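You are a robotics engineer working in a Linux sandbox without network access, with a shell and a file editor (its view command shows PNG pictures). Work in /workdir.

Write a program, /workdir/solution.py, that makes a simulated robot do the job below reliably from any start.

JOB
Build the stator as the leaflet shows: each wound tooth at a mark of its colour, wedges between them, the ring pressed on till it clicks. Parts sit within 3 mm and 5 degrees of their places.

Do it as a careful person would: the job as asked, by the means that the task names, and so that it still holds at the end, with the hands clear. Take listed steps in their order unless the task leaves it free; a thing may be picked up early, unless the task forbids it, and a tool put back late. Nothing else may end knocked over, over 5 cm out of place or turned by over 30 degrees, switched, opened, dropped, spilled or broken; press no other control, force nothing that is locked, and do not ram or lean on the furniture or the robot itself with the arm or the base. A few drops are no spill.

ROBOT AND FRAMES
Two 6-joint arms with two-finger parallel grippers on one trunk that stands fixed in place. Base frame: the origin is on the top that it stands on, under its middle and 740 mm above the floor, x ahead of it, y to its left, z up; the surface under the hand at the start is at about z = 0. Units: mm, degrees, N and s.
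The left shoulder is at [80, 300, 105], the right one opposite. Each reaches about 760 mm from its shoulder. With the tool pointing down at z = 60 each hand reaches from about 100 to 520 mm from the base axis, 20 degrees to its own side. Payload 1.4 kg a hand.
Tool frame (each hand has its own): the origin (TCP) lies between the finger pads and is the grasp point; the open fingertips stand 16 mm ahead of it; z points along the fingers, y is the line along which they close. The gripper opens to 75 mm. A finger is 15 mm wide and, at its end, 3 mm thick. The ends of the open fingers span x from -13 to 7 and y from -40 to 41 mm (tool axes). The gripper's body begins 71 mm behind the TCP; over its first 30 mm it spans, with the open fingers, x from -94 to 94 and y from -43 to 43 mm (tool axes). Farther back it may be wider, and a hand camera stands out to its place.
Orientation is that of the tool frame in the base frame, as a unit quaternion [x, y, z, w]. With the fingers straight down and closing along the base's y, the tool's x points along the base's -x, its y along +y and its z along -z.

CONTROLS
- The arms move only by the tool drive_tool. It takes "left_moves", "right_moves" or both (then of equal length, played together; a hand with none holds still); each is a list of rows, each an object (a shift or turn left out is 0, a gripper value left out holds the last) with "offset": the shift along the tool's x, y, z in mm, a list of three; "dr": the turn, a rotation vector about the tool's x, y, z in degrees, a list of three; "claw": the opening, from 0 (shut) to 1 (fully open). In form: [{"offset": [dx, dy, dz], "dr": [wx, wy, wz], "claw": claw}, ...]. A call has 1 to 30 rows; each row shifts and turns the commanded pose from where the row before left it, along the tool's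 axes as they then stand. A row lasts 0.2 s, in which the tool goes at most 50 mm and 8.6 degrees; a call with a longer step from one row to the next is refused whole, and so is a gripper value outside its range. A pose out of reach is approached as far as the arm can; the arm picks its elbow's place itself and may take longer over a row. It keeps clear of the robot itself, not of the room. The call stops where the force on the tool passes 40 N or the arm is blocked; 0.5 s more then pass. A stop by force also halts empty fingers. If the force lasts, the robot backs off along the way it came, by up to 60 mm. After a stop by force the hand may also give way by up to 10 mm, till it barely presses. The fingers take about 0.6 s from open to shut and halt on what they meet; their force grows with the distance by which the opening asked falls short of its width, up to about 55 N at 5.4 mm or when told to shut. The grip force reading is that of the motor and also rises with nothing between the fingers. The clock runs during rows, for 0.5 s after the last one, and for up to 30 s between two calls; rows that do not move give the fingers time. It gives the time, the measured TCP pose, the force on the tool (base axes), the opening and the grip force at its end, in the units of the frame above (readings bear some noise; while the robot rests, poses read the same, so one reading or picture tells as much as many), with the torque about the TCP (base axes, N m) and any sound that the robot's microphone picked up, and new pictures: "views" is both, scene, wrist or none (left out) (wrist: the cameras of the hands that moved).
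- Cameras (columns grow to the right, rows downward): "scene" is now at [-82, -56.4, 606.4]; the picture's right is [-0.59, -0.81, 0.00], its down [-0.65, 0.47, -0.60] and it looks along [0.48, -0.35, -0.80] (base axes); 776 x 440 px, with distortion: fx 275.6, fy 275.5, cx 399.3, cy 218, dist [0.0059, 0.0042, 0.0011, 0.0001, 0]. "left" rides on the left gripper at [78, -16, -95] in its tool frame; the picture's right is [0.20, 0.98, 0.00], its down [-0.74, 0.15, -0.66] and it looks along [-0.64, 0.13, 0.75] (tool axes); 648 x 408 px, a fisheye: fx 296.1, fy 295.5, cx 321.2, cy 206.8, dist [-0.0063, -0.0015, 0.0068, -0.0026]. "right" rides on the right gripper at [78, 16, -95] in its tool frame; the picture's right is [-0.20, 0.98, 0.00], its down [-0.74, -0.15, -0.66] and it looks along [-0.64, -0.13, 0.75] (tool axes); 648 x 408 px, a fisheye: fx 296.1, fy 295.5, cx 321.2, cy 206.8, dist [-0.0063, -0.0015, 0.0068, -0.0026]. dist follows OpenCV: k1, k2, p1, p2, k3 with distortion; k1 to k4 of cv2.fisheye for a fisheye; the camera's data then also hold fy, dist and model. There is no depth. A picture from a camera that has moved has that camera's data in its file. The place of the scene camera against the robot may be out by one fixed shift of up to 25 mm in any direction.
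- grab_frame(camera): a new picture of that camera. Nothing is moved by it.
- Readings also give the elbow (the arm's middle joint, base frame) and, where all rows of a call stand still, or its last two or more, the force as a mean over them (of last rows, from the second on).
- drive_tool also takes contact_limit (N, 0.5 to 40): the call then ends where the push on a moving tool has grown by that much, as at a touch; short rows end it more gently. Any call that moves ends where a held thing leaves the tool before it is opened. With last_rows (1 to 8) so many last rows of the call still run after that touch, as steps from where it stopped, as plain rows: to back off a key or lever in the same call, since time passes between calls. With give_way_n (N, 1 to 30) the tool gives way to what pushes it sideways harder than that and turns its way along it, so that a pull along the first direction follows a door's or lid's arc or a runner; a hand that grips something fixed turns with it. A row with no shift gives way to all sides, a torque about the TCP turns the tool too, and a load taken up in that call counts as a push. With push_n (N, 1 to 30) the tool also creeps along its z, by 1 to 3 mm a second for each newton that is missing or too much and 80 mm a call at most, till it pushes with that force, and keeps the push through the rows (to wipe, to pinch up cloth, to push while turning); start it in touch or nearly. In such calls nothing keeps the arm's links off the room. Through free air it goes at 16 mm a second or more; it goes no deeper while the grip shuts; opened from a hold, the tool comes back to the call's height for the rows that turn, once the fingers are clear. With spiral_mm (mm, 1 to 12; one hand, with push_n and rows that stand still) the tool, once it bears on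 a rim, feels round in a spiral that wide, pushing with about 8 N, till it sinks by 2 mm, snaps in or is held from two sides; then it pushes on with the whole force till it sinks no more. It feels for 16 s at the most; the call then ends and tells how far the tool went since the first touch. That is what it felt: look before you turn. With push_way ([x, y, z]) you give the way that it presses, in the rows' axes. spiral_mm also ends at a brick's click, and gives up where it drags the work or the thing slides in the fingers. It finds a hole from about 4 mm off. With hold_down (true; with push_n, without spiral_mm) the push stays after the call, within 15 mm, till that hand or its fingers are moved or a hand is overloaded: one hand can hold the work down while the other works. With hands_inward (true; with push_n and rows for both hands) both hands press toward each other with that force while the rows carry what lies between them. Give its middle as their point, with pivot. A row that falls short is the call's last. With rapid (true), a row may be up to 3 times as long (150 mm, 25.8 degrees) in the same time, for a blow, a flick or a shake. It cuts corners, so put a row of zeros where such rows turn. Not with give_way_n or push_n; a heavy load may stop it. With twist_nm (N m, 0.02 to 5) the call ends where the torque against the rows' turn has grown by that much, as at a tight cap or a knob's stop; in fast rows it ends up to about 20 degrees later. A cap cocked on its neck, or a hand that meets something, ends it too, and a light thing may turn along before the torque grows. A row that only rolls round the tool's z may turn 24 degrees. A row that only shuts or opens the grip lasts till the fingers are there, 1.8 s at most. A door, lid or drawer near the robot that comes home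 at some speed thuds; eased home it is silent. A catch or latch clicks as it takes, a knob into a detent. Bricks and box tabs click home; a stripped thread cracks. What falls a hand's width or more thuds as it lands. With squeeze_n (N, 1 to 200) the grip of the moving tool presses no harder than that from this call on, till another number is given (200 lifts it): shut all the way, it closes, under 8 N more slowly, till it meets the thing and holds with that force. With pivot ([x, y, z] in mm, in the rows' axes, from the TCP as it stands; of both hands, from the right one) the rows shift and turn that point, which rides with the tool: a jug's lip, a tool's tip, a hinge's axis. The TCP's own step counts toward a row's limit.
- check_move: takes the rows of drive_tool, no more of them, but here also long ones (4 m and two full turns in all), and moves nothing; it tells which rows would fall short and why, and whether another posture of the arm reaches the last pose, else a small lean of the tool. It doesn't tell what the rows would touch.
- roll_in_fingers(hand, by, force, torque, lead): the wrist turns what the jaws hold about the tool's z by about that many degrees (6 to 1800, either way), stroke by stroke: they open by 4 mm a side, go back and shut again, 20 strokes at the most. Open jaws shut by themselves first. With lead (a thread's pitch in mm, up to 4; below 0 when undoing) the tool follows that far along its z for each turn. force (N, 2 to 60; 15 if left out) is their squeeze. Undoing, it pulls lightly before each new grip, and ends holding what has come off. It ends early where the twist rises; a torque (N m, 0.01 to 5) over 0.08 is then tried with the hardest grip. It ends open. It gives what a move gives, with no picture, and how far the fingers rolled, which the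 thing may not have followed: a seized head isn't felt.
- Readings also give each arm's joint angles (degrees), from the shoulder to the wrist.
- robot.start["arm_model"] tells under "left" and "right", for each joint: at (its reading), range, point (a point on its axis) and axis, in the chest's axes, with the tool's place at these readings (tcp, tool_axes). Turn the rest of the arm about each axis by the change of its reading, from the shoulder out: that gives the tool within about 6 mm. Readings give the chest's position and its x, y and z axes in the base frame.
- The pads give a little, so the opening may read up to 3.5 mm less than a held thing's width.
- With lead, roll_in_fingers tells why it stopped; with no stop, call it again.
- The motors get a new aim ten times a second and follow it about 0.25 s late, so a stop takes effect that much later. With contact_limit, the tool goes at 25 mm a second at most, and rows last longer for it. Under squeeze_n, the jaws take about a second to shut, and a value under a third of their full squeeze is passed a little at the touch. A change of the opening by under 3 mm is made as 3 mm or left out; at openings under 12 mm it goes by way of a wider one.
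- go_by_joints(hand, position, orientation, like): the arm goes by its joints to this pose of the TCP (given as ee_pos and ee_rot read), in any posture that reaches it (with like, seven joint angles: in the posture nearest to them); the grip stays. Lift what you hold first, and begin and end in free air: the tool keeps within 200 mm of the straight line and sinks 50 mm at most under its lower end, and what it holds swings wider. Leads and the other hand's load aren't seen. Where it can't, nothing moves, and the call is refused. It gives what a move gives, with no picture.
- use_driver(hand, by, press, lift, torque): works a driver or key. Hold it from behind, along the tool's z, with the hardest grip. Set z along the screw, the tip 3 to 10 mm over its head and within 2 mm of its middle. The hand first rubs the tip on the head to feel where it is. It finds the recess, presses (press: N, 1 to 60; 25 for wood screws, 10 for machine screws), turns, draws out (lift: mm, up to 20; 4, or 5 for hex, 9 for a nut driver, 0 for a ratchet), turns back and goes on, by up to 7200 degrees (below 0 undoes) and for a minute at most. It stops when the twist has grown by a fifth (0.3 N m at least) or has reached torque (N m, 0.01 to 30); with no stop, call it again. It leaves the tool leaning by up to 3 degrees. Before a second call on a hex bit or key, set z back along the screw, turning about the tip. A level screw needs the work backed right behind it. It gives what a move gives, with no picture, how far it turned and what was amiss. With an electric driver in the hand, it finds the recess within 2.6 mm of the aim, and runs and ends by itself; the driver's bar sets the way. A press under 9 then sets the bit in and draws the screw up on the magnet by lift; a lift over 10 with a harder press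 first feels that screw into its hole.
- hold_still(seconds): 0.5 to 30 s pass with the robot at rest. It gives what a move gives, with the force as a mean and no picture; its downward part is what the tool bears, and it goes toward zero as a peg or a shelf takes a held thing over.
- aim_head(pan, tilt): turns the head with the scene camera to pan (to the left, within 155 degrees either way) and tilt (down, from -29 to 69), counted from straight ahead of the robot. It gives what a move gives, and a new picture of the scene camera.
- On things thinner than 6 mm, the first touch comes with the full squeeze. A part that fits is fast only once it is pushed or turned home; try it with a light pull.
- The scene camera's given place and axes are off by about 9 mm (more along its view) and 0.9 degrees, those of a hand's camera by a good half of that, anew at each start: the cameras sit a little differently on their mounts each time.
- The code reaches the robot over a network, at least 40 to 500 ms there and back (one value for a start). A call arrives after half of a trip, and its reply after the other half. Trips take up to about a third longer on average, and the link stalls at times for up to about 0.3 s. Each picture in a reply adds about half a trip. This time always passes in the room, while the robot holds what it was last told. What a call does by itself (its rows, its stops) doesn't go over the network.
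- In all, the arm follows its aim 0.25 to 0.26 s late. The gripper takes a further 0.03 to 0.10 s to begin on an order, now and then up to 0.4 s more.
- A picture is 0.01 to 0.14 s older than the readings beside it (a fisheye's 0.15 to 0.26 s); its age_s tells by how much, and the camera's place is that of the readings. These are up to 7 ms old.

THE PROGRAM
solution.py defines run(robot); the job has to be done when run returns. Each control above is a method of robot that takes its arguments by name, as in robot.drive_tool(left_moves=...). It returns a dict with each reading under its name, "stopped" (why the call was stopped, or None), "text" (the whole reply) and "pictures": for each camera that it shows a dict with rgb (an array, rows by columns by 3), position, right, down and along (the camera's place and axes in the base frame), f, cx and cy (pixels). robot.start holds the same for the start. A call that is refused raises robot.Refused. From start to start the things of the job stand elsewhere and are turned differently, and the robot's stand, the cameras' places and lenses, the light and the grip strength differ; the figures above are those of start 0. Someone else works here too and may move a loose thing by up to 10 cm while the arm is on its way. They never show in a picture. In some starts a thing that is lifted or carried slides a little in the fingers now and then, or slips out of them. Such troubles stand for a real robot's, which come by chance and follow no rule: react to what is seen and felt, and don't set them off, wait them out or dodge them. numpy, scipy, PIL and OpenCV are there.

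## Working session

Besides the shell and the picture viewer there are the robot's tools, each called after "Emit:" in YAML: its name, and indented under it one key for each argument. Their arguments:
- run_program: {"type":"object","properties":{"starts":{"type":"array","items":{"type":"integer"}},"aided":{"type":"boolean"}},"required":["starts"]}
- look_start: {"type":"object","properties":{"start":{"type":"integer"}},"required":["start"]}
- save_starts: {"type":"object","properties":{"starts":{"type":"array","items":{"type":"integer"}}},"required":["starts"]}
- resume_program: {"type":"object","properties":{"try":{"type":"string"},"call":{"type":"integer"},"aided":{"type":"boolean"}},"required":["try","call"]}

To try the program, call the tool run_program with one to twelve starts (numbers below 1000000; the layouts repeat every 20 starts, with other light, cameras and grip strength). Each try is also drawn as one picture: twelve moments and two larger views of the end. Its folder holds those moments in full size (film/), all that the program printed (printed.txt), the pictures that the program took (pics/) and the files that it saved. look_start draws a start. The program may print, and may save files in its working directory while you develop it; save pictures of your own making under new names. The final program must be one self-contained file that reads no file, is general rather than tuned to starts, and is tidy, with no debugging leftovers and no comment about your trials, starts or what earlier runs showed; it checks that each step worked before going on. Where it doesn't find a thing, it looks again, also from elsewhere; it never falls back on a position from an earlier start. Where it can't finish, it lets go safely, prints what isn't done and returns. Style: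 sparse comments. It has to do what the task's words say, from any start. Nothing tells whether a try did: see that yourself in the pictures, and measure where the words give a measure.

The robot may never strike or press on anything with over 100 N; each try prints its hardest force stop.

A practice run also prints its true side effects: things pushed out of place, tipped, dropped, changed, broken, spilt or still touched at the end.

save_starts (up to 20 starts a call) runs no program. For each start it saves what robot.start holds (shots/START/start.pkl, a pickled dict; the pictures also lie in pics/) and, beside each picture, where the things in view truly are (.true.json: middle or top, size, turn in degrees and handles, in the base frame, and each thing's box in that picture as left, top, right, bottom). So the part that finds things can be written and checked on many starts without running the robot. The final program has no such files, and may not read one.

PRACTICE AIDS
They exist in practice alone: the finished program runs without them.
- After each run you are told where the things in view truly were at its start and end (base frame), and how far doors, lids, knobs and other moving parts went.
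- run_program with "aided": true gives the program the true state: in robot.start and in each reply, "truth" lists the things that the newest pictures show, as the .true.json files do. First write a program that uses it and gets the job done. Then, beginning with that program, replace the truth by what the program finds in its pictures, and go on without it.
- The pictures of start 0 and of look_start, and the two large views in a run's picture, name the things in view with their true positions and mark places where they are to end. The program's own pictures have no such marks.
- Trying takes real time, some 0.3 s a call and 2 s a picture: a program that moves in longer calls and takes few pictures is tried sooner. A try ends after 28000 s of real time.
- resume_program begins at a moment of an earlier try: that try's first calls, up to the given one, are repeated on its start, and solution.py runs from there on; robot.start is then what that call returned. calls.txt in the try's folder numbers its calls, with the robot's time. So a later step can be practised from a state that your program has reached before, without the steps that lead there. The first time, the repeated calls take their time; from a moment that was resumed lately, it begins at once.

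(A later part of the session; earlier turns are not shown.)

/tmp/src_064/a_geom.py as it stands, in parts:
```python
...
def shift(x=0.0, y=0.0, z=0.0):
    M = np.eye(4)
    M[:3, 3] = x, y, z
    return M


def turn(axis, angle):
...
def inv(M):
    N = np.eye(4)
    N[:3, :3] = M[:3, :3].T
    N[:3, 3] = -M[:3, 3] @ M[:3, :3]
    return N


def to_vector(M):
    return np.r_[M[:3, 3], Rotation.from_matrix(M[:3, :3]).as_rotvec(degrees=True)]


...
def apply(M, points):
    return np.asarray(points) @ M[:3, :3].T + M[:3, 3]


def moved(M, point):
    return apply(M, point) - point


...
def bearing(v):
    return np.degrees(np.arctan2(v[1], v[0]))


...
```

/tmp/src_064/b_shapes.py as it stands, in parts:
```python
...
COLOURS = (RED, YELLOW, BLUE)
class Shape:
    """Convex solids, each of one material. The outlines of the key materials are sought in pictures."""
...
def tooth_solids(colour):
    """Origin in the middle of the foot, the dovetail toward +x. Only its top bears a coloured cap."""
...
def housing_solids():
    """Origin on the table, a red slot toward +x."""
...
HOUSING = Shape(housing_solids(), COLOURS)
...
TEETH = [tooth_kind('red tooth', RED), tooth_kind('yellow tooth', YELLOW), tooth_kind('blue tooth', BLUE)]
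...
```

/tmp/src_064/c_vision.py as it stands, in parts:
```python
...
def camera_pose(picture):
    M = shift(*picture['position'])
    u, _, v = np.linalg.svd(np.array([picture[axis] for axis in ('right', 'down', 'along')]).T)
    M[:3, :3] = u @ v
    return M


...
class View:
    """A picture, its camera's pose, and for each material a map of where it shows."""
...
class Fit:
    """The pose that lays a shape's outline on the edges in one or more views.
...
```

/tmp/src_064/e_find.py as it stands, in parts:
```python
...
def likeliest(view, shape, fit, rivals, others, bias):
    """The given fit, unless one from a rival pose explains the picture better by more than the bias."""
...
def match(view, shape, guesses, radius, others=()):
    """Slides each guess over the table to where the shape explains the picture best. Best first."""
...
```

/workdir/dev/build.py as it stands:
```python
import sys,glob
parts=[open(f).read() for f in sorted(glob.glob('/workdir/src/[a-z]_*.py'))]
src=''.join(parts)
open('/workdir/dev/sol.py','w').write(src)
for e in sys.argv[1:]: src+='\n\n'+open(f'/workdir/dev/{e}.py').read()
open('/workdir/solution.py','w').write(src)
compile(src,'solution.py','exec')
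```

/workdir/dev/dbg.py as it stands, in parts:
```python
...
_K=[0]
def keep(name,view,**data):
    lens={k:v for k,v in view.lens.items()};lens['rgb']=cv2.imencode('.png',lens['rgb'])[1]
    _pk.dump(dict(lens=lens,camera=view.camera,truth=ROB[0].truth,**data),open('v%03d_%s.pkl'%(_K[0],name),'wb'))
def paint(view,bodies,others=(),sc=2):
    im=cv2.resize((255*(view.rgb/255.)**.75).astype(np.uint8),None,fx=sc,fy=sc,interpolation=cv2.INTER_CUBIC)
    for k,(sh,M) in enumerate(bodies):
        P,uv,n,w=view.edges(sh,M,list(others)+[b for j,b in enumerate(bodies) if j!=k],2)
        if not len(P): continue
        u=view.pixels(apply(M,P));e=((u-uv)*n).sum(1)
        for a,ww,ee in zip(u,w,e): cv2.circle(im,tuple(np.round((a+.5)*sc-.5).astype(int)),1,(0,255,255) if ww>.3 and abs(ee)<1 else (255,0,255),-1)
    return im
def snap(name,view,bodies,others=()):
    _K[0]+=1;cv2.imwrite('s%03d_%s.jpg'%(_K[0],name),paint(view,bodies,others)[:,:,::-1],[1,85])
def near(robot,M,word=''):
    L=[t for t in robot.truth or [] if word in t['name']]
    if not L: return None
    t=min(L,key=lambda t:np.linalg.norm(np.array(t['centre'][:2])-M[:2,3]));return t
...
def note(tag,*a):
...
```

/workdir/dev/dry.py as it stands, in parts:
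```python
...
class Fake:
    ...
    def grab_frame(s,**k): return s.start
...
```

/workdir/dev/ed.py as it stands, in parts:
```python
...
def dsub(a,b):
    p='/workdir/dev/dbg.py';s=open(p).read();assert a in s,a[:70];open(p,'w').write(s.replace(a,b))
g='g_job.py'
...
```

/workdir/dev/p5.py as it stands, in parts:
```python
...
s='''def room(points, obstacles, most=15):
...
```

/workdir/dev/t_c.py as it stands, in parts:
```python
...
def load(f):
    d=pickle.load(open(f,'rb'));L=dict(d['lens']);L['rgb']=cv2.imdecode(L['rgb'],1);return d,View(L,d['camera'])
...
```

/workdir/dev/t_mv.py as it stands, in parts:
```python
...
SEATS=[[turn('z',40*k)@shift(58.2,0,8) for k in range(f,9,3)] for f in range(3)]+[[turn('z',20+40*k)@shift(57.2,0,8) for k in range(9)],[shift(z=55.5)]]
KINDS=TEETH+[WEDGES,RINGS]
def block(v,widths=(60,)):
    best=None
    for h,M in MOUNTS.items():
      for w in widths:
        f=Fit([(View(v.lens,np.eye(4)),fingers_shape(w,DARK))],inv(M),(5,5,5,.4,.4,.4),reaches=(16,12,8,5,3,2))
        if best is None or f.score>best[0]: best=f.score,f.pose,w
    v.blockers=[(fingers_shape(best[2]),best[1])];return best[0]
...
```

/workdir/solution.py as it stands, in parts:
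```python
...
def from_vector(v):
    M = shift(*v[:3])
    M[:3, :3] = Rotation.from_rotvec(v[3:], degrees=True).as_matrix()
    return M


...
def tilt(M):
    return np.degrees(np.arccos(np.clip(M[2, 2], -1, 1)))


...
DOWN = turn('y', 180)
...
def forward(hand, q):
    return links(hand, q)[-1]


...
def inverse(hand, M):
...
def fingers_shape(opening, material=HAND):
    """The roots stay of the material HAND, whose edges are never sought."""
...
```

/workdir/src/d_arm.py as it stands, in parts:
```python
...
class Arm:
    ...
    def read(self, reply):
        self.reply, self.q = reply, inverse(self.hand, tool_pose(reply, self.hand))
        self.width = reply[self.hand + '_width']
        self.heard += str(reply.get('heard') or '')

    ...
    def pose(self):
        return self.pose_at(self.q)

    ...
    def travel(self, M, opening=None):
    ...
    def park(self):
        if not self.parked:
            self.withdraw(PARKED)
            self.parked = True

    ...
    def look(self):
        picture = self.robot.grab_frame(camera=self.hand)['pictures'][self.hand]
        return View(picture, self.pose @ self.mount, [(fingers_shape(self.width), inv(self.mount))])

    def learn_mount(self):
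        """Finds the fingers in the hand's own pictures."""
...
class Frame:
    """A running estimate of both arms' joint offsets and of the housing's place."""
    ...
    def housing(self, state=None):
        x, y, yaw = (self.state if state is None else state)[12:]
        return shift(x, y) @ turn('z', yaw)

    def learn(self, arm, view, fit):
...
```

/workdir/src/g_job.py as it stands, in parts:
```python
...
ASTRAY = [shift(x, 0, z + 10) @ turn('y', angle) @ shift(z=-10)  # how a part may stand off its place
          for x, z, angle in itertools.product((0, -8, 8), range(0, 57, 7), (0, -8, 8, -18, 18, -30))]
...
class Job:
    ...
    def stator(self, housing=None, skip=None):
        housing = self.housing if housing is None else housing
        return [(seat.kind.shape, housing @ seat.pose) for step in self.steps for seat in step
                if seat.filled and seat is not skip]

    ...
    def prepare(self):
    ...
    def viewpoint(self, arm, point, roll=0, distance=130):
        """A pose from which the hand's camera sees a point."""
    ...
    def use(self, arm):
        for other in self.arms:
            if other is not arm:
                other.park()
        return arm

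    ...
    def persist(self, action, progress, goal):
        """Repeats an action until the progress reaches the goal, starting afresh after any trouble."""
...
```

View /tmp/a.png

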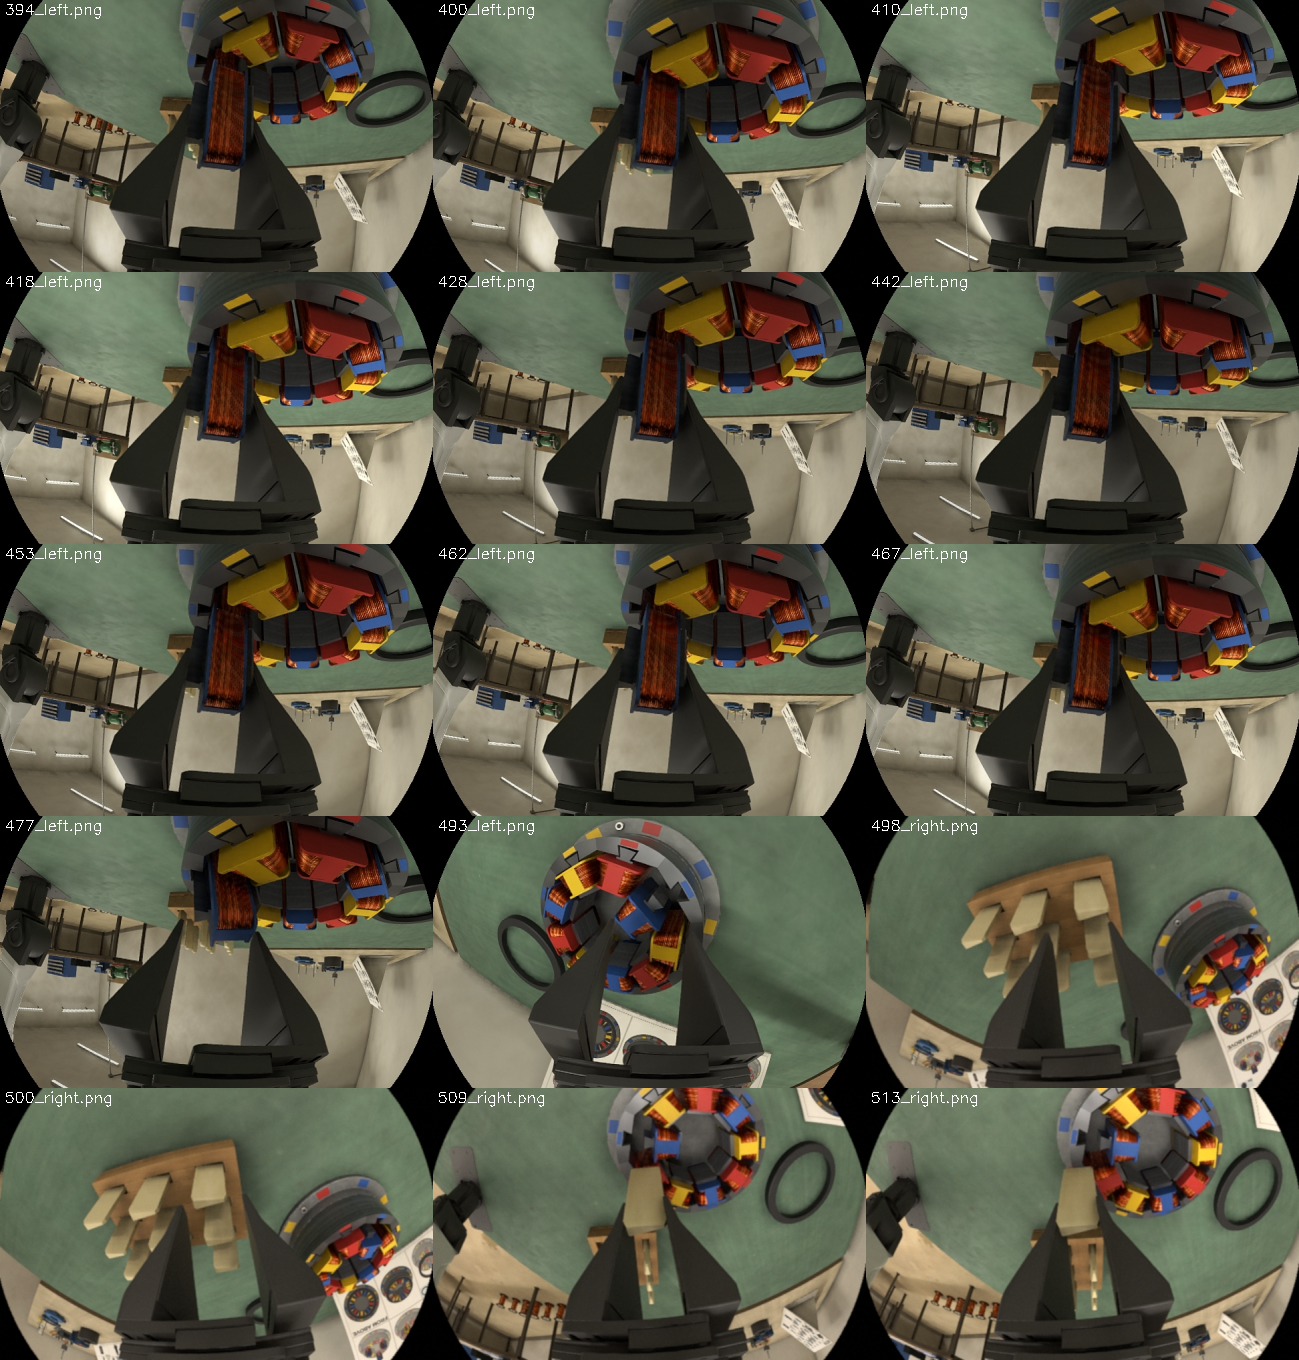

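```bash
cd /workdir/dev; export OMP_NUM_THREADS=1; python build.py dbg; cp /tmp/solution_064.py ../solution.py; cat t_c.py | head -30; cat ../src/c_vision.py | sed -n 60,171p
```

```text
import sys,pickle,glob,re
sys.path.insert(0,'/workdir/dev')
from sol import *
def load(f):
    d=pickle.load(open(f,'rb'));L=dict(d['lens']);L['rgb']=cv2.imdecode(L['rgb'],1);return d,View(L,d['camera'])
if __name__=='__main__':
  rows=[]
  for R in sorted(glob.glob('/workdir/runs/05[0467]_start*')):
    f=R+'/v001_survey.pkl'
    try: d,v=load(f)
    except Exception: continue
    m=re.search(r'survey .*rack \[(\S+) (\S+)\]',open(R+'/log.txt',errors='ignore').readline() if 0 else [l for l in open(R+'/log.txt',errors='ignore') if ' survey ' in l][0])
    mat=np.median(v.rgb[v.maps[MAT]>.5],0)
    if not m: print(R[-12:],'no rack',mat);continue
    c=np.array([float(m[1]),float(m[2])]);P=GROUND[disc(c,50)];px=sample(v.rgb,v.pixels(np.c_[P,np.full(len(P),27.7)])[None])[0]
    lg=np.log(px+6);a=lg[:,0]-lg[:,1];ok=px.max(1)>np.percentile(px.max(1),50)
    wood=np.median(px[ok&(a>np.percentile(a[ok],60))],0);top=np.median(px[px[:,2]>np.percentile(px[:,2],96)],0)
    uv=v.pixels(np.c_[P,np.full(len(P),27.7)])[None];rows.append((mat[1],R[-12:],mat,wood,top,sample(v.maps[WOOD],uv).mean(),sample(v.maps[CREAM],uv).mean()))
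  rows.sort(key=lambda r:r[0])
  for r in rows[:3]+rows[3:-10:4]+rows[-10:]: print(r[1],*[x.astype(int) for x in r[2:5]],'wood %.2f cream %.2f'%r[5:])
  d,v=load('/workdir/runs/057_start288/v097_survey.pkl');print('lying',sample(v.rgb,v.pixels(np.array([[[145,141,7.]]]))))
            scale = np.polyval([k[4], k[1], k[0], 1], r2)
            u = x * scale + 2 * k[2] * x * y + k[3] * (r2 + 2 * x * x)
            v = y * scale + 2 * k[3] * x * y + k[2] * (r2 + 2 * y * y)
        return np.stack([self.lens['f'] * u + self.lens['cx'], self.lens['fy'] * v + self.lens['cy']], -1)

    def pixels(self, points):
        return self.project(apply(inv(self.camera), points))

    def inside(self, uv, margin=4):
        height, width = self.rgb.shape[:2]
        u, v = uv[..., 0], uv[..., 1]
        ok = (u > margin) & (u < width - 1 - margin) & (v > margin) & (v < height - 1 - margin)
        if self.lens['model'] == 'fisheye':
            ok &= np.hypot(u - self.lens['cx'], v - self.lens['cy']) < 315 - margin
        return ok

    def overhead(self, points, z, image):
        """An image as it looks from above, at the ground points, if all it shows lay at height z."""
        uv = self.pixels(np.dstack([points, np.full(points.shape[:2], z)]))
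        return sample(image, np.where(self.inside(uv, 0)[..., None], uv, -9))

    def bodies(self, others):
        return [(shape, inv(self.camera) @ M) for shape, M in others] + self.blockers

    def outline(self, shape, M, others):
        """The shape's visible edge points that border a key material, with the materials on both sides."""
        M = inv(self.camera) @ M
        points, bodies = apply(M, shape.points), [(shape, M)] + self.bodies(others)
        distance, rays = np.linalg.norm(points, axis=1), unit(points)
        across = np.cross(rays, shape.tangents @ M[:3, :3].T)
        i = np.flatnonzero(self.inside(self.project(points)) & (np.linalg.norm(across, axis=1) > 0.25))
        across = unit(across)

        def beside(px):
            pairs = np.vstack([rays[i] + across[i] * side * px / self.lens['f'] for side in (-1, 1)])
            return (x.reshape(2, -1) for x in cast(unit(pairs), bodies))

        depth, near = beside(0.15)
        key = np.isin(near, shape.keys) & (np.abs(depth - distance[i]) < 1)
        ok = (near[0] != near[1]) & key.any(0) & (depth.min(0) > distance[i] - 1) & (near != HAND).all(0)
        i, near, key = i[ok], near[:, ok], key[:, ok]
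        _, far = beside(2)
        ok = ((far == near) | (~key & (far != near[::-1]) & (far != HAND))).all(0)
        i, near, first = i[ok], near[:, ok], key[0, ok]
        outward = across[i] * np.where(first, 1, -1)[:, None] @ M[:3, :3]
        return i, outward, np.where(first, near[0], near[1]), np.where(first, near[1], near[0])

    def edges(self, shape, M, others, reach):
        """For each outline point: the edge found within reach pixels, its normal and a weight."""
        i, outward, inner, outer = self.outline(shape, M, others)
        if not len(i):
            return np.zeros((0, 3)), np.zeros((0, 2)), np.zeros((0, 2)), np.zeros(0)
        points = shape.points[i]
        uv = self.pixels(apply(M, points))
        along = unit(self.pixels(apply(M, points + 0.1 * shape.tangents[i])) - uv)
        normal = along[:, ::-1] * [1, -1]
        normal *= np.sign(((self.pixels(apply(M, points + 0.1 * outward)) - uv) * normal).sum(1))[:, None]
        steps = np.arange(-2 * reach - 7, 2 * reach + 8) / 2
        lines = uv[:, None] + steps[:, None] * normal[:, None]

        def profile(image, k):
            return sum(sample(image, lines[k] + side * along[k, None]) for side in (-1, 0, 1)) / 3

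        def fall(materials):
            values = np.zeros(lines.shape[:2], np.float32)
            for material in set(materials) & set(self.maps):
                values[materials == material] = profile(self.maps[material], materials == material)
            return cv2.filter2D(values, -1, np.float32([[1, 1, 1, 0.5, 0, -0.5, -1, -1, -1]]) / 3.5)

        step, rows = fall(inner), np.arange(len(i))
        merit = step * (1 - 0.5 * fall(np.where(outer == NONE, MAT, outer))) * np.exp(-0.35 * (steps / reach) ** 2)
        j = merit[:, 7:-7].argmax(1) + 7
        weight = np.clip(2.5 * step[rows, j] - 0.4, 0, 1) * self.inside(lines[rows, j], 2)
        colours = profile(self.rgb, rows)[rows[:, None], j[:, None] + np.arange(-6, 7)]
        level = (colours * (colours[:, 1:4].mean(1) - colours[:, -4:-1].mean(1))[:, None]).sum(2)
        slope = level[:, :-2] - level[:, 2:]
        k = slope[:, 1:-1].argmax(1) + 1
        a, b, c = slope[rows, k - 1], slope[rows, k], slope[rows, k + 1]
        found = steps[j] + (k - 5 + np.clip(0.5 * (a - c) / np.minimum(a - 2 * b + c, -1e-6), -0.5, 0.5)) / 2
        return points, uv + found[:, None] * normal, normal, weight


class Fit:
    """The pose that lays a shape's outline on the edges in one or more views.

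    sights: pairs of view and shape; spread: how far the guess may be off, in the shape's axes.
    """

    def __init__(self, sights, guess, spread, others=(), reaches=(8, 5, 3, 2)):
        prior = np.diag(1 / np.square(spread, dtype=float))
        self.pose, self.score, self.count, self.information = guess, 0, 0, prior
        for reach in reaches:
            found = [(view, *view.edges(shape, self.pose, others, reach)) for view, shape in sights]
            weight = np.concatenate([edge[-1] for edge in found])
            if len(weight) < 8:
                return
            points = np.vstack([edge[1] for edge in found])
            for k in range(1, 5):
                error = self.errors(found, self.pose)
                pull = np.stack([self.errors(found, self.pose @ shift(*d / 100)) - error for d in np.eye(3)], 1) * 100
                J, scale = np.c_[pull, np.radians(np.cross(points, pull))], max(0.5, 0.6 * reach / k)
                w = weight / (1 + (error / scale) ** 2) / max(1, scale) ** 2
                self.information = J.T @ (J * w[:, None]) + prior
                step = np.linalg.solve(self.information, J.T @ (w * error) + prior @ to_vector(inv(guess) @ self.pose))
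                self.pose = self.pose @ from_vector(-step)
        self.count = (weight * (np.abs(self.errors(found, self.pose)) < 1)).sum()
        self.score = self.count / len(weight)

    @staticmethod
    def errors(found, M):
        return np.concatenate([((view.pixels(apply(M, points)) - uv) * normal).sum(1)
                               for view, points, uv, normal, _ in found])
```

```bash
cd /workdir/dev; export OMP_NUM_THREADS=1; cat > t_1038.py <<'E'
from t_mv import *
exec(open('/workdir/dev/dbg.py').read().split('def snap')[0].split('_K=[0]')[1].replace('def keep','def keep_'))
P='/workdir/runs/064_start1038/pics/'
H=shift(434.5,-145.3)@turn('z',-15)
def seat_at(a): return turn('z',a)@shift(58.2,0,8)
seat=[p for p in SEATS[2] if abs(bearing((H@p)[:,0])+175)<5][0]
def prep(n,hand='left',widths=(38,47,50)):
    L=json.load(open(P+'%d_%s.json'%(n,hand)));L['rgb']=cv2.imread(P+'%d_%s.png'%(n,hand))[:,:,::-1]
    v=View(L,camera_pose(L));s=block(v,widths)
    st=[(k.shape,p) for k,ps in zip(KINDS[:3],SEATS) for p in ps if p is not seat]
    W=Shape(housing_solids()+[(apply(p,c),m) for col,ps in zip(COLOURS,SEATS) for p in ps if p is not seat for c,m in tooth_solids(col)],COLOURS)
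    g=match(v,W,[H],35,[])[0][1]
    f=Fit([(v,W)],g,(10,10,10,3,3,3),[],(16,10,6,4,3,2));f=Fit([(v,W)],f.pose,(10,10,10,3,3,3),[],(6,4,3,2))
    f2=Fit([(v,HOUSING)],f.pose,(5,5,5,.7,.7,.7),[(s_,f.pose@p) for s_,p in st])
    print(n,'fingers %.2f W %.2f (%d) H %.2f (%d) diff'%(s,f.score,f.count,f2.score,f2.count),to_vector(inv(f.pose)@f2.pose))
    v.camera=inv(f.pose)@v.camera;return v,[(HOUSING,np.eye(4))]+st
if __name__=='__main__':
  sh=TEETH[2].shape;out=[]
  for n in(400,418,442,462,467,477,493):
    v,o=prep(n)
    if n<477:
        f=max((Fit([(v,sh)],seat@shift(x,y,z),(6,6,8,4,4,4),o,(12,8,5,3,2)) for x in(-8,0) for y in(-8,0,8) for z in(44,52,60,68)),key=lambda f:f.count)
    else:
        seated=Fit([(v,sh)],seat,(1.5,1.5,5,1.5,1.5,3),o,(5,3,2));f=likeliest(v,sh,seated,[seat@e for e in ASTRAY],o,1.15)
        print('   seated %.2f'%seated.score,to_vector(inv(seat)@seated.pose))
    e=inv(seat)@f.pose;print('   tooth %.2f %d'%(f.score,f.count),to_vector(e),'nose',moved(e,TEETH[2].nose))
    out.append(paint(v,[(sh,f.pose)],o)[:560,300:1100])
  out.append(out[0]*0);cv2.imwrite('/tmp/a.png',cv2.resize(np.vstack([np.hstack(out[:4]),np.hstack(out[4:])]),None,fx=.5,fy=.5,interpolation=cv2.INTER_AREA)[:,:,::-1])
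E
python t_1038.py
```

```text
400 fingers 0.51 W 0.13 (122) H 0.21 (66) diff [ 1.1  0.5  6.  -0.  -2.4 -1.1]
   tooth 0.64 109 [ -1.  -18.8  61.5   1.2   0.8   2.9] nose [ -0.8 -18.3  61.3]
418 fingers 0.45 W 0.13 (124) H 0.13 (34) diff [ 0.1  0.3 -6.6  0.1 -0.2 -0.2]
   tooth 0.24 35 [ 7.6 10.  59.5  0.4 -1.3  0.5] nose [ 7.3 10.  59.8]
442 fingers 0.41 W 0.11 (92) H 0.14 (28) diff [ 4.6 -2.6 -0.4 -0.4 -0.1  0.2]
   tooth 0.65 127 [  7.5 -22.9  74.9  11.9  -5.6   4.1] nose [  6.2 -24.8  76.2]
462 fingers 0.47 W 0.10 (104) H 0.21 (79) diff [ 1.4  0.5  8.4 -1.1  0.3 -0.9]
   tooth 0.59 120 [ 10.8 -27.9  80.3   7.9  -6.6   0. ] nose [  9.1 -29.8  81.8]
467 fingers 0.45 W 0.13 (127) H 0.16 (53) diff [ 1.  -1.4  4.2 -1.   1.1  0. ]
   tooth 0.25 36 [10.5 -5.2 50.5  5.  -1.3 -6.1] nose [10.  -8.  50.7]
477 fingers 0.66 W 0.13 (118) H 0.29 (76) diff [ 1.3  0.2  6.3 -0.1 -0.1 -0.3]
   seated 0.05 [-0.7 -0.1  0.1  0.1 -0.8  0.9]
   tooth 0.28 41 [ 14.    0.3  56.7   0.2 -14.6   1.5] nose [10.1  0.6 60. ]
493 fingers 0.53 W 0.69 (819) H 0.95 (391) diff [-0.  -0.   0.2  0.1 -0.2 -0. ]
   seated 0.09 [ 0.6 -0.5 -0.2  0.9  0.7  3.8]
   tooth 0.53 66 [-16.2   2.    1.4   1.4  -3.8   6.2] nose [-17.2   3.2   2.3]
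```

View /tmp/a.png

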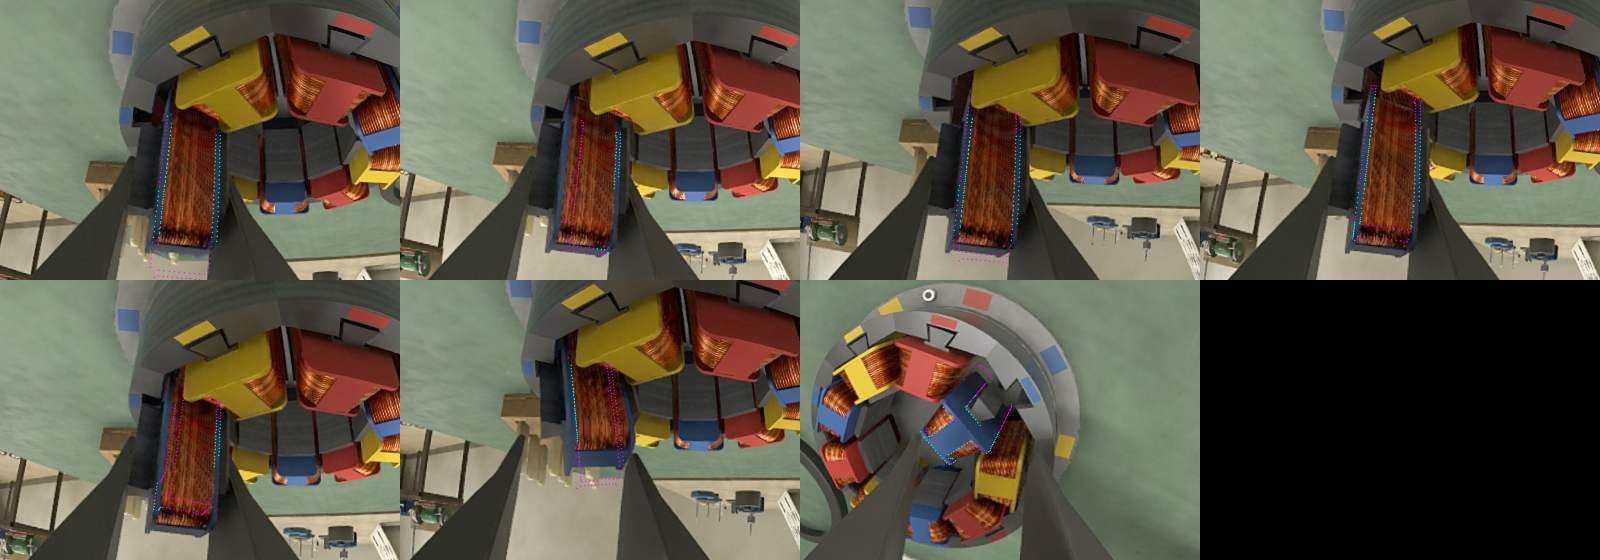

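```bash
cd /workdir/dev; export OMP_NUM_THREADS=1; cat > x_1038.py <<'E'
def run(robot):
    ROB[0]=rb=Tap(robot)
    try:
        st=dict(rb.start);st['pictures']={h:rb.grab_frame(camera=h)['pictures'][h] for h in('left','right')};rb.start=st
        job=Job(rb);job.prepare()
        seats=[s for step in job.steps[:3] for s in step]
        last=min(seats,key=lambda s:np.linalg.norm((job.housing@s.pose)[:2,3]-(376,-150)))
        for s in seats: s.filled=s is not last
        sight=Job.sight
        def sight2(self,arm):
            H=sight(self,arm);t=near(rb,arm.pose@arm.hold,'blue')
            own=apply(inv(H@last.pose)@arm.pose@arm.hold,(0,0,34))
            true=apply(inv(shift(434.5,-145.3)@turn('z',-175)@shift(58.2,0,8)),t['centre'])
            log('      own %s true %s yaw %s tilt %s rot %s q %s'%(f1(own),f1(true),t['yaw'],t['tilt'],f1(to_vector(inv(H@last.pose)@arm.pose@arm.hold)[3:]),f1(arm.q)))
            keep('x',arm.look(),housing=self.housing,H=H,tool=arm.pose,hold=arm.hold,width=arm.width,mount=arm.mount,seat=last.pose)
            return H
        Job.sight=sight2
        job.persist(job.advance,lambda:int(last.filled),1)
        note('end',job)
    except Exception: log(_tb.format_exc());print('crash')
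E
python build.py dbg x_1038
```

```text
(no output)
```

Emit:
resume_program:
  try: "064_start1038"
  call: 338
  aided: true

```text
start 1038: the program ran to its end; ended at 628 s after 31 calls; force stops 0; side effects: none; picture: runs/065_start1038/film.png
truly, at the start (base frame, mm): red wound tooth middle [391.0, 89.0, 34.0], turned 73.0 degrees; yellow wound tooth middle [126.0, -103.0, 34.0], turned 73.0 degrees; blue wound tooth middle [344.0, 11.0, 34.0], turned 33.0 degrees; red wound tooth middle [162.0, -42.0, 34.0], turned 72.0 degrees; yellow wound tooth middle [130.0, 24.0, 34.0], turned 35.0 degrees; blue wound tooth middle [151.0, 105.0, 34.0], turned 141.0 degrees; red wound tooth middle [235.0, -123.0, 34.0], turned 42.0 degrees; yellow wound tooth middle [209.0, 12.0, 34.0], turned 65.0 degrees; blue wound tooth middle [280.0, -16.0, 34.0], turned 49.0 degrees; cream spacer wedge middle [347.0, -355.0, 45.0], turned -73.0 degrees; cream spacer wedge middle [363.0, -404.0, 45.0], turned -73.0 degrees; cream spacer wedge middle [378.0, -454.0, 45.0], turned -73.0 degrees; cream spacer wedge middle [386.0, -343.0, 45.0], turned -73.0 degrees; cream spacer wedge middle [401.0, -392.0, 45.0], turned -73.0 degrees; cream spacer wedge middle [417.0, -442.0, 45.0], turned -73.0 degrees; cream spacer wedge middle [424.0, -331.0, 45.0], turned -73.0 degrees
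truly, at the end (base frame, mm): red wound tooth middle [491.0, -160.0, 42.0], turned -16.0 degrees; yellow wound tooth middle [387.0, -111.0, 42.0], turned 147.0 degrees; blue wound tooth middle [469.0, -193.0, 42.0], turned -57.0 degrees; red wound tooth middle [420.0, -88.0, 42.0], turned 105.0 degrees; yellow wound tooth middle [488.0, -121.0, 42.0], turned 26.0 degrees; blue wound tooth middle [152.0, 112.0, 34.0], turned 137.0 degrees; red wound tooth middle [394.0, -187.0, 42.0], turned -138.0 degrees; yellow wound tooth middle [430.0, -203.0, 42.0], turned -95.0 degrees; blue wound tooth middle [459.0, -92.0, 42.0], turned 63.0 degrees; cream spacer wedge middle [347.0, -355.0, 45.0], turned -73.0 degrees; cream spacer wedge middle [363.0, -404.0, 45.0], turned -73.0 degrees; cream spacer wedge middle [378.0, -454.0, 45.0], turned -73.0 degrees; cream spacer wedge middle [386.0, -343.0, 45.0], turned -73.0 degrees; cream spacer wedge middle [401.0, -392.0, 45.0], turned -73.0 degrees; cream spacer wedge middle [417.0, -442.0, 45.0], turned -73.0 degrees; cream spacer wedge middle [424.0, -331.0, 45.0], turned -73.0 degrees
crash
```

```bash
cd /workdir; tail -12 runs/065_start1038/log.txt | cut -c1-200
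```

```text
#16 s0 292s mount 0.64389664 [7.3 0.1 -4.2 0.5 0.2 -0.1]
Traceback (most recent call last):
  File "solution.py", line 2274, in run
    job=Job(rb);job.prepare()
                ~~~~~~~~~~~^^
  File "solution.py", line 1319, in prepare
    self.acquaint(self.use(arm))
    ~~~~~~~~~~~~~^^^^^^^^^^^^^^^
  File "solution.py", line 1343, in acquaint
    raise Trouble(f'the {arm.hand} hand does not see the housing')
<run_path>.Trouble: the left hand does not see the housing
```

```bash
cd /workdir/dev; export OMP_NUM_THREADS=1; python - <<'E'
s=open('x_1038.py').read()
s=s.replace('''        job=Job(rb);job.prepare()
        seats=[s for step in job.steps[:3] for s in step]
        last=min(seats,key=lambda s:np.linalg.norm((job.housing@s.pose)[:2,3]-(376,-150)))
        for s in seats: s.filled=s is not last
''','''        job=Job(rb)
        for arm in job.arms: arm.learn_mount();arm.park()
        H=shift(434.5,-145.3)@turn('z',-15);job.frame=Frame(job.arms,H)
        seats=[s for step in job.steps[:3] for s in step]
        last=min(seats,key=lambda s:np.linalg.norm((job.housing@s.pose)[:2,3]-(376,-150)))
        for s in seats: s.filled=s is not last
        W=Shape(housing_solids()+[(apply(s.pose,c),m) for s in seats if s.filled for c,m in tooth_solids(s.kind.shape.keys[0])],COLOURS)
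        for arm in job.arms[::-1]:
            job.use(arm)
            for roll in(-70,0,70):
                arm.travel(job.viewpoint(arm,apply(job.housing,(0,0,40)),roll,150),75);v=arm.look()
                g=match(v,W,[job.housing],60,[])[0][1];g=Fit([(v,W)],g,(20,20,20,3,3,5),[],(16,10,6,4,3,2)).pose
                f=Fit([(v,HOUSING)],g,(20,20,20,3,3,5),job.stator(g),(6,4,3,2));log('acq %s %.2f %s'%(arm.hand,f.score,f1(to_vector(f.pose))))
                if f.score>.4: job.frame.learn(arm,v,f)
        log(f1(job.frame.state))
''')
open('x_1038.py','w').write(s)
E
python build.py dbg x_1038
```

```text
(no output)
```

Emit:
resume_program:
  try: "064_start1038"
  call: 338
  aided: true

```text
start 1038: the program ran to its end; ended at 675 s after 61 calls; force stops 0; side effects: none; picture: runs/066_start1038/film.png
truly, at the start (base frame, mm): red wound tooth middle [391.0, 89.0, 34.0], turned 73.0 degrees; yellow wound tooth middle [126.0, -103.0, 34.0], turned 73.0 degrees; blue wound tooth middle [344.0, 11.0, 34.0], turned 33.0 degrees; red wound tooth middle [162.0, -42.0, 34.0], turned 72.0 degrees; yellow wound tooth middle [130.0, 24.0, 34.0], turned 35.0 degrees; blue wound tooth middle [151.0, 105.0, 34.0], turned 141.0 degrees; red wound tooth middle [235.0, -123.0, 34.0], turned 42.0 degrees; yellow wound tooth middle [209.0, 12.0, 34.0], turned 65.0 degrees; blue wound tooth middle [280.0, -16.0, 34.0], turned 49.0 degrees; cream spacer wedge middle [347.0, -355.0, 45.0], turned -73.0 degrees; cream spacer wedge middle [363.0, -404.0, 45.0], turned -73.0 degrees; cream spacer wedge middle [378.0, -454.0, 45.0], turned -73.0 degrees; cream spacer wedge middle [386.0, -343.0, 45.0], turned -73.0 degrees; cream spacer wedge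 middle [401.0, -392.0, 45.0], turned -73.0 degrees; cream spacer wedge middle [417.0, -442.0, 45.0], turned -73.0 degrees; cream spacer wedge middle [424.0, -331.0, 45.0], turned -73.0 degrees
truly, at the end (base frame, mm): red wound tooth middle [491.0, -160.0, 42.0], turned -16.0 degrees; yellow wound tooth middle [387.0, -111.0, 42.0], turned 147.0 degrees; blue wound tooth middle [469.0, -193.0, 42.0], turned -57.0 degrees; red wound tooth middle [420.0, -88.0, 42.0], turned 105.0 degrees; yellow wound tooth middle [488.0, -121.0, 42.0], turned 26.0 degrees; blue wound tooth middle [376.0, -149.0, 42.0], turned -173.0 degrees; red wound tooth middle [394.0, -187.0, 42.0], turned -138.0 degrees; yellow wound tooth middle [430.0, -203.0, 42.0], turned -95.0 degrees; blue wound tooth middle [459.0, -92.0, 42.0], turned 63.0 degrees; cream spacer wedge middle [347.0, -355.0, 45.0], turned -73.0 degrees; cream spacer wedge middle [363.0, -404.0, 45.0], turned -73.0 degrees; cream spacer wedge middle [378.0, -454.0, 45.0], turned -73.0 degrees; cream spacer wedge middle [386.0, -343.0, 45.0], turned -73.0 degrees; cream spacer wedge middle [401.0, -392.0, 45.0], turned -73.0 degrees; cream spacer wedge middle [417.0, -442.0, 45.0], turned -73.0 degrees; cream spacer wedge middle [424.0, -331.0, 45.0], turned -73.0 degrees
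```

```bash
cd /workdir; cut -c1-230 runs/066_start1038/log.txt | grep -v "check"
```

```text
#8 s0 4s mount 0.8144684 [7.3 1.5 -4.2 0.5 0.3 -0.4]
#16 s0 9s mount 0.63773185 [7.3 0.2 -4.2 0.5 0.1 -0.1]
acq right 0.92 [437.5 -145.6 -0.8 0.1 0.2 -14.4]
acq right 0.90 [438.9 -144.3 1.0 -0.4 -0.0 -14.5]
acq right 0.97 [437.8 -142.1 0.1 0.1 -0.2 -14.7]
acq left 0.93 [429.6 -181.7 29.4 -6.2 -2.5 -17.2]
acq left 0.98 [432.6 -132.2 -8.4 0.7 1.3 -14.7]
acq left 0.94 [431.9 -134.1 -5.6 0.0 1.3 -14.1]
[0.5 0.3 1.8 2.7 3.5 1.6 0.6 -0.6 0.8 -0.1 0.2 -0.2 432.7 -139.5 -13.8]
#32 s1 39s survey rin[686.2 -145.4] blu[152.0 114.4] rack [401.8 -386.5] screens [509.6 352.3 43.0] [466.9 101.0 47.0]
#33 s1 41s plan blue tooth [152.0 114.4] right w38 cost 0.0 roll -28 tilt 0 -> seat -160
#35 s2 44s inspect 0.54 [148.2 116.3 39.9] yaw 137 tilt 1 up [0.0 -0.0] moved 7
#35 s2 44s cap 313 trust 0 facing 0.88 tilt 1 -> 1 TRUE 0
#36 s2 45s plan blue tooth [148.2 116.3] right w38 cost 0.0 roll -28 tilt 1 -> seat -160
#37 s2 45s settled 0 [1.9 0.0 0.5] [-2.2 -5.8 -2.7]
#38 s2 45s settled 0 [-0.3 1.5 1.1] [1.2 3.3 1.7]
#39 s2 46s grip w 38.1 off [-0.5 1.2 -0.5]
#43 s3 51s sight 0.96 dhold [0.6 2.7 0.4 0.7 -0.4 0.8] H 0.94 dH [-2.7 -1.1 -0.2]
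      own [1.5 5.3 121.5] true [2.0 5.5 123.0] yaw -175.0 tilt 1 rot [-0.2 -0.3 0.5] q [30.8 21.1 74.5 84.3 0.8 64.6]
#46 s3 54s settled 2 [-0.5 0.3 -3.5] [-3.6 -0.9 -3.7]
#48 s3 55s settled 1 [0.5 -0.7 0.7] [0.0 1.6 -1.7]
#49 s4 58s sight 0.91 dhold [0.1 0.2 -0.0 0.1 -0.1 -0.0] H 0.91 dH [-1.0 -1.0 -0.0]
      own [1.2 0.8 82.9] true [0.7 1.6 84.0] yaw -175.0 tilt 1 rot [-0.1 -0.5 -0.0] q [31.5 21.1 83.3 75.2 0.6 63.3]
#56 s4 63s settled 5 [-0.4 0.5 2.6] [0.8 0.2 -3.0]
#57 s4 64s down depth 15.3 of 18.9 nose [0.2 -1.2] rot [-0.4 0.4 -0.2] F [0.2 0.3 -1.6]
#60 s5 67s confirm b-160 0.92 76 76 at [-0.1 -0.9 -0.4 -0.1 -0.1 2.1] TRUE r nan z 42.0 dyaw 1 tilt 0
#61 s5 68s end filled [3, 3, 3, 0, 0] clicked False t 674  tooth min [-0.7 -1.0 0.0 -2.9 0.0] max [0.2 0.9 0.0 2.1 0.0] wedge min [119.6 -93.8 -2.0 2.1 0.0] max [246.7 79.4 -2.0 42.1 0.0]
```

```bash
cd /workdir/dev; export OMP_NUM_THREADS=1; cp /tmp/solution_064.py ../solution.py; cat > t_1038b.py <<'E'
from t_1038 import *
L0=json.load(open(P+'000_left.json'));print({k:v for k,v in L0.items() if k not in('dist',)}.keys())
old=MOUNTS['left'];new=inv(from_vector(np.array([7.3,1.5,-4.2,.5,.3,-.4])))@old;off=np.array([.5,.3,1.8,2.7,3.5,1.6])
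H=shift(432.7,-139.5)@turn('z',-13.8)
st=[(k.shape,p) for k,ps in zip(KINDS[:3],SEATS) for p in ps if p is not seat]
W=Shape(housing_solids()+[(apply(p,c),m) for col,ps in zip(COLOURS,SEATS) for p in ps if p is not seat for c,m in tooth_solids(col)],COLOURS)
sh=TEETH[2].shape;out=[];V={}
for n in(394,400,410,418,442,462,467,477):
    L=json.load(open(P+'%d_left.json'%n));L['rgb']=cv2.imread(P+'%d_left.png'%n)[:,:,::-1]
    q=inverse('left',camera_pose(L)@inv(old));tool=forward('left',q+off)
    v=View(L,tool@new,[(fingers_shape(38 if n<477 else 47),inv(new))])
    t=max((Fit([(v,sh)],H@seat@shift(0,0,0)@inv(shift(*(H@seat)[:3,3]))@shift(*apply(tool,(-3,0,10))-(0,0,41)+(0,0,z))@shift(*(H@seat)[:3,3])@inv(shift(*(H@seat)[:3,3])) if 0 else shift(*apply(tool,(-3,0,10))-(0,0,41+z))@turn('z',bearing((H@seat)[:,0])),(4,4,5,5,5,5),[(HOUSING,H)]+[(s,H@p) for s,p in st],(12,8,5,3,2)) for z in((-5,0,5) if n<477 else (10,20,30,40))),key=lambda f:f.count)
    o=[(s,H@p) for s,p in st]+[(sh,t.pose)]
    a=Fit([(v,HOUSING)],H,(5,5,5,.7,.7,.7),o)
    g=match(v,W,[H],30,[(sh,t.pose)])[0][1];b=Fit([(v,W)],g,(8,8,8,1.5,1.5,1.5),[(sh,t.pose)],(12,8,5,3,2))
    c=Fit([(v,HOUSING)],b.pose,(5,5,5,.7,.7,.7),[(s,b.pose@p) for s,p in st]+[(sh,t.pose)])
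    w=Fit([(v,W)],H,(5,5,5,.7,.7,.7),[(sh,t.pose)])
    print(n,'q',q.round(),'tilt %.0f tooth %.2f'%(tilt(tool@DOWN),t.score),'dH',to_vector(inv(H)@b.pose))
    for name,f in(('marks',a),('W',w),('W+match',b),('marks|W',c)):
        e=inv(f.pose@seat)@t.pose;S=np.sqrt(np.diag(np.linalg.inv(f.information)))
        print('    %-8s %.2f %3d nose'%(name,f.score,f.count),moved(e,TEETH[2].nose),to_vector(e)[3:],'sd',S[:3].round(2))
    out.append(paint(v,[(sh,t.pose),(W,b.pose)],[])[:560,400:1200])
cv2.imwrite('/tmp/a.png',cv2.resize(np.vstack([np.hstack(out[:4]),np.hstack(out[4:])]),None,fx=.5,fy=.5,interpolation=cv2.INTER_AREA)[:,:,::-1])
E
python t_1038b.py
```

```text
dict_keys(['position', 'right', 'down', 'along', 'f', 'cx', 'cy', 'fy', 'model', 'age_s'])
394 q [-52.  49.  30.  66. -19. -30.] tilt 33 tooth 0.76 dH [ 49.1 -40.7   2.1  -4.4  -6.7   0.8]
    marks    0.02   2 nose [-8.3  3.6 92.5] [0.4 1.3 4.8] sd [1.6 4.  3.5]
    W        0.02  19 nose [-7.6  5.5 88.4] [0.  0.6 5.8] sd [0.8 0.9 0.7]
    W+match  0.14 124 nose [ 15.9 -39.2 103.8] [-6.2 -3.1  4. ] sd [0.4 0.4 0.3]
    marks|W  0.20  69 nose [ 14.9 -32.4  99.4] [-7.3 -4.7  5.1] sd [0.5 0.3 0.4]
400 q [-52.  50.  38.  62. -20. -30.] tilt 30 tooth 0.70 dH [-4.8 -0.5 -3.1 -0.1  0.6 -0.1]
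    marks    0.85 164 nose [-5.1  1.6 46.3] [-1.9 -0.7  3.4] sd [0.1 0.2 0.2]
    W        0.63 540 nose [-4.9  1.4 46.3] [-1.7 -0.6  3.3] sd [0.1 0.1 0.1]
    W+match  0.63 539 nose [-4.9  1.4 46.3] [-1.7 -0.6  3.3] sd [0.1 0.1 0.1]
    marks|W  0.85 185 nose [-5.1  1.6 46.2] [-1.9 -0.7  3.3] sd [0.1 0.1 0.1]
410 q [-52.  34.  67.  38. -23. -31.] tilt 40 tooth 0.69 dH [-7.9 -0.2 -4.2 -0.1  0.5 -0.3]
    marks    0.97 103 nose [ 2.2  5.6 58.7] [ 6.5  2.5 -1.2] sd [0.2 0.2 0.3]
    W        0.66 482 nose [ 2.7  5.4 58.5] [ 6.7  2.9 -1.3] sd [0.1 0.1 0.1]
    W+match  0.66 486 nose [ 2.6  5.4 58.6] [ 6.7  2.8 -1.3] sd [0.1 0.1 0.1]
    marks|W  0.93 114 nose [ 2.3  5.6 58.8] [ 6.6  2.7 -1.2] sd [0.1 0.2 0.2]
418 q [-52.  38.  61.  44. -22. -30.] tilt 36 tooth 0.65 dH [-7.9 -0.5 -3.7 -0.1  0.5 -0.3]
    marks    0.98 131 nose [ 1.4  0.8 47.1] [ 3.   0.5 -0. ] sd [0.1 0.2 0.2]
    W        0.71 492 nose [ 1.8  0.7 46.9] [ 3.4  0.8 -0.1] sd [0.1 0.1 0.1]
    W+match  0.71 495 nose [ 1.8  0.7 46.8] [ 3.4  0.8 -0.1] sd [0.1 0.1 0.1]
    marks|W  0.97 144 nose [ 1.5  0.8 47. ] [ 3.1  0.5 -0.1] sd [0.1 0.2 0.2]
442 q [-50.  34.  71.  34. -28. -32.] tilt 43 tooth 0.69 dH [-8.5 -0.2 -4.8 -0.1  0.5 -0.4]
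    marks    0.10  13 nose [ 2.   1.4 54.9] [ 7.9 -0.4 -3.6] sd [1.3 2.8 2.7]
    W        0.66 431 nose [-3.8  0.3 55.3] [ 8.3  0.2 -2.9] sd [0.1 0.1 0.1]
    W+match  0.67 440 nose [-3.9  0.2 55.3] [ 8.3  0.1 -3. ] sd [0.1 0.1 0.1]
    marks|W  0.90 130 nose [-4.   0.4 55.4] [ 8.1  0.1 -3. ] sd [0.1 0.2 0.2]
462 q [-50.  38.  59.  47. -27. -33.] tilt 39 tooth 0.68 dH [-5.8  0.9 -2.7  0.   0.4 -0.1]
    marks    0.89 148 nose [-1.4 -3.9 61.5] [ 6.2 -1.3 -1.6] sd [0.1 0.2 0.2]
    W        0.69 525 nose [-1.2 -4.  61.4] [ 6.4 -1.2 -1.7] sd [0.1 0.1 0.1]
    W+match  0.70 527 nose [-1.2 -4.1 61.4] [ 6.4 -1.2 -1.7] sd [0.1 0.1 0.1]
    marks|W  0.90 162 nose [-1.4 -3.9 61.5] [ 6.2 -1.3 -1.6] sd [0.1 0.2 0.1]
467 q [-51.  39.  60.  46. -24. -33.] tilt 36 tooth 0.64 dH [-6.4  1.2 -1.9 -0.2  0.4 -0.1]
    marks    0.97 140 nose [ 0.2 -1.4 48.9] [ 3.1  0.1 -0.7] sd [0.1 0.2 0.2]
    W        0.70 480 nose [ 0.5 -1.4 48.7] [ 3.4  0.3 -0.7] sd [0.1 0.1 0.1]
    W+match  0.70 481 nose [ 0.5 -1.4 48.7] [ 3.4  0.3 -0.7] sd [0.1 0.1 0.1]
    marks|W  0.98 145 nose [ 0.2 -1.4 48.9] [ 3.1  0.1 -0.7] sd [0.1 0.2 0.2]
477 q [-50.  33.  69.  35. -27. -33.] tilt 43 tooth 0.86 dH [-7.2  2.4 -4.5 -0.   0.6 -0. ]
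    marks    0.96  93 nose [ 0.2  0.1 34.1] [13.7 -7.7 -0.3] sd [0.2 0.2 0.2]
    W        0.64 409 nose [ 0.4 -0.  34. ] [14.  -7.5 -0.4] sd [0.1 0.1 0.1]
    W+match  0.65 412 nose [ 0.4 -0.  34. ] [14.  -7.5 -0.4] sd [0.1 0.1 0.1]
    marks|W  0.94  99 nose [ 0.3  0.1 34.1] [13.8 -7.6 -0.3] sd [0.2 0.2 0.2]
```

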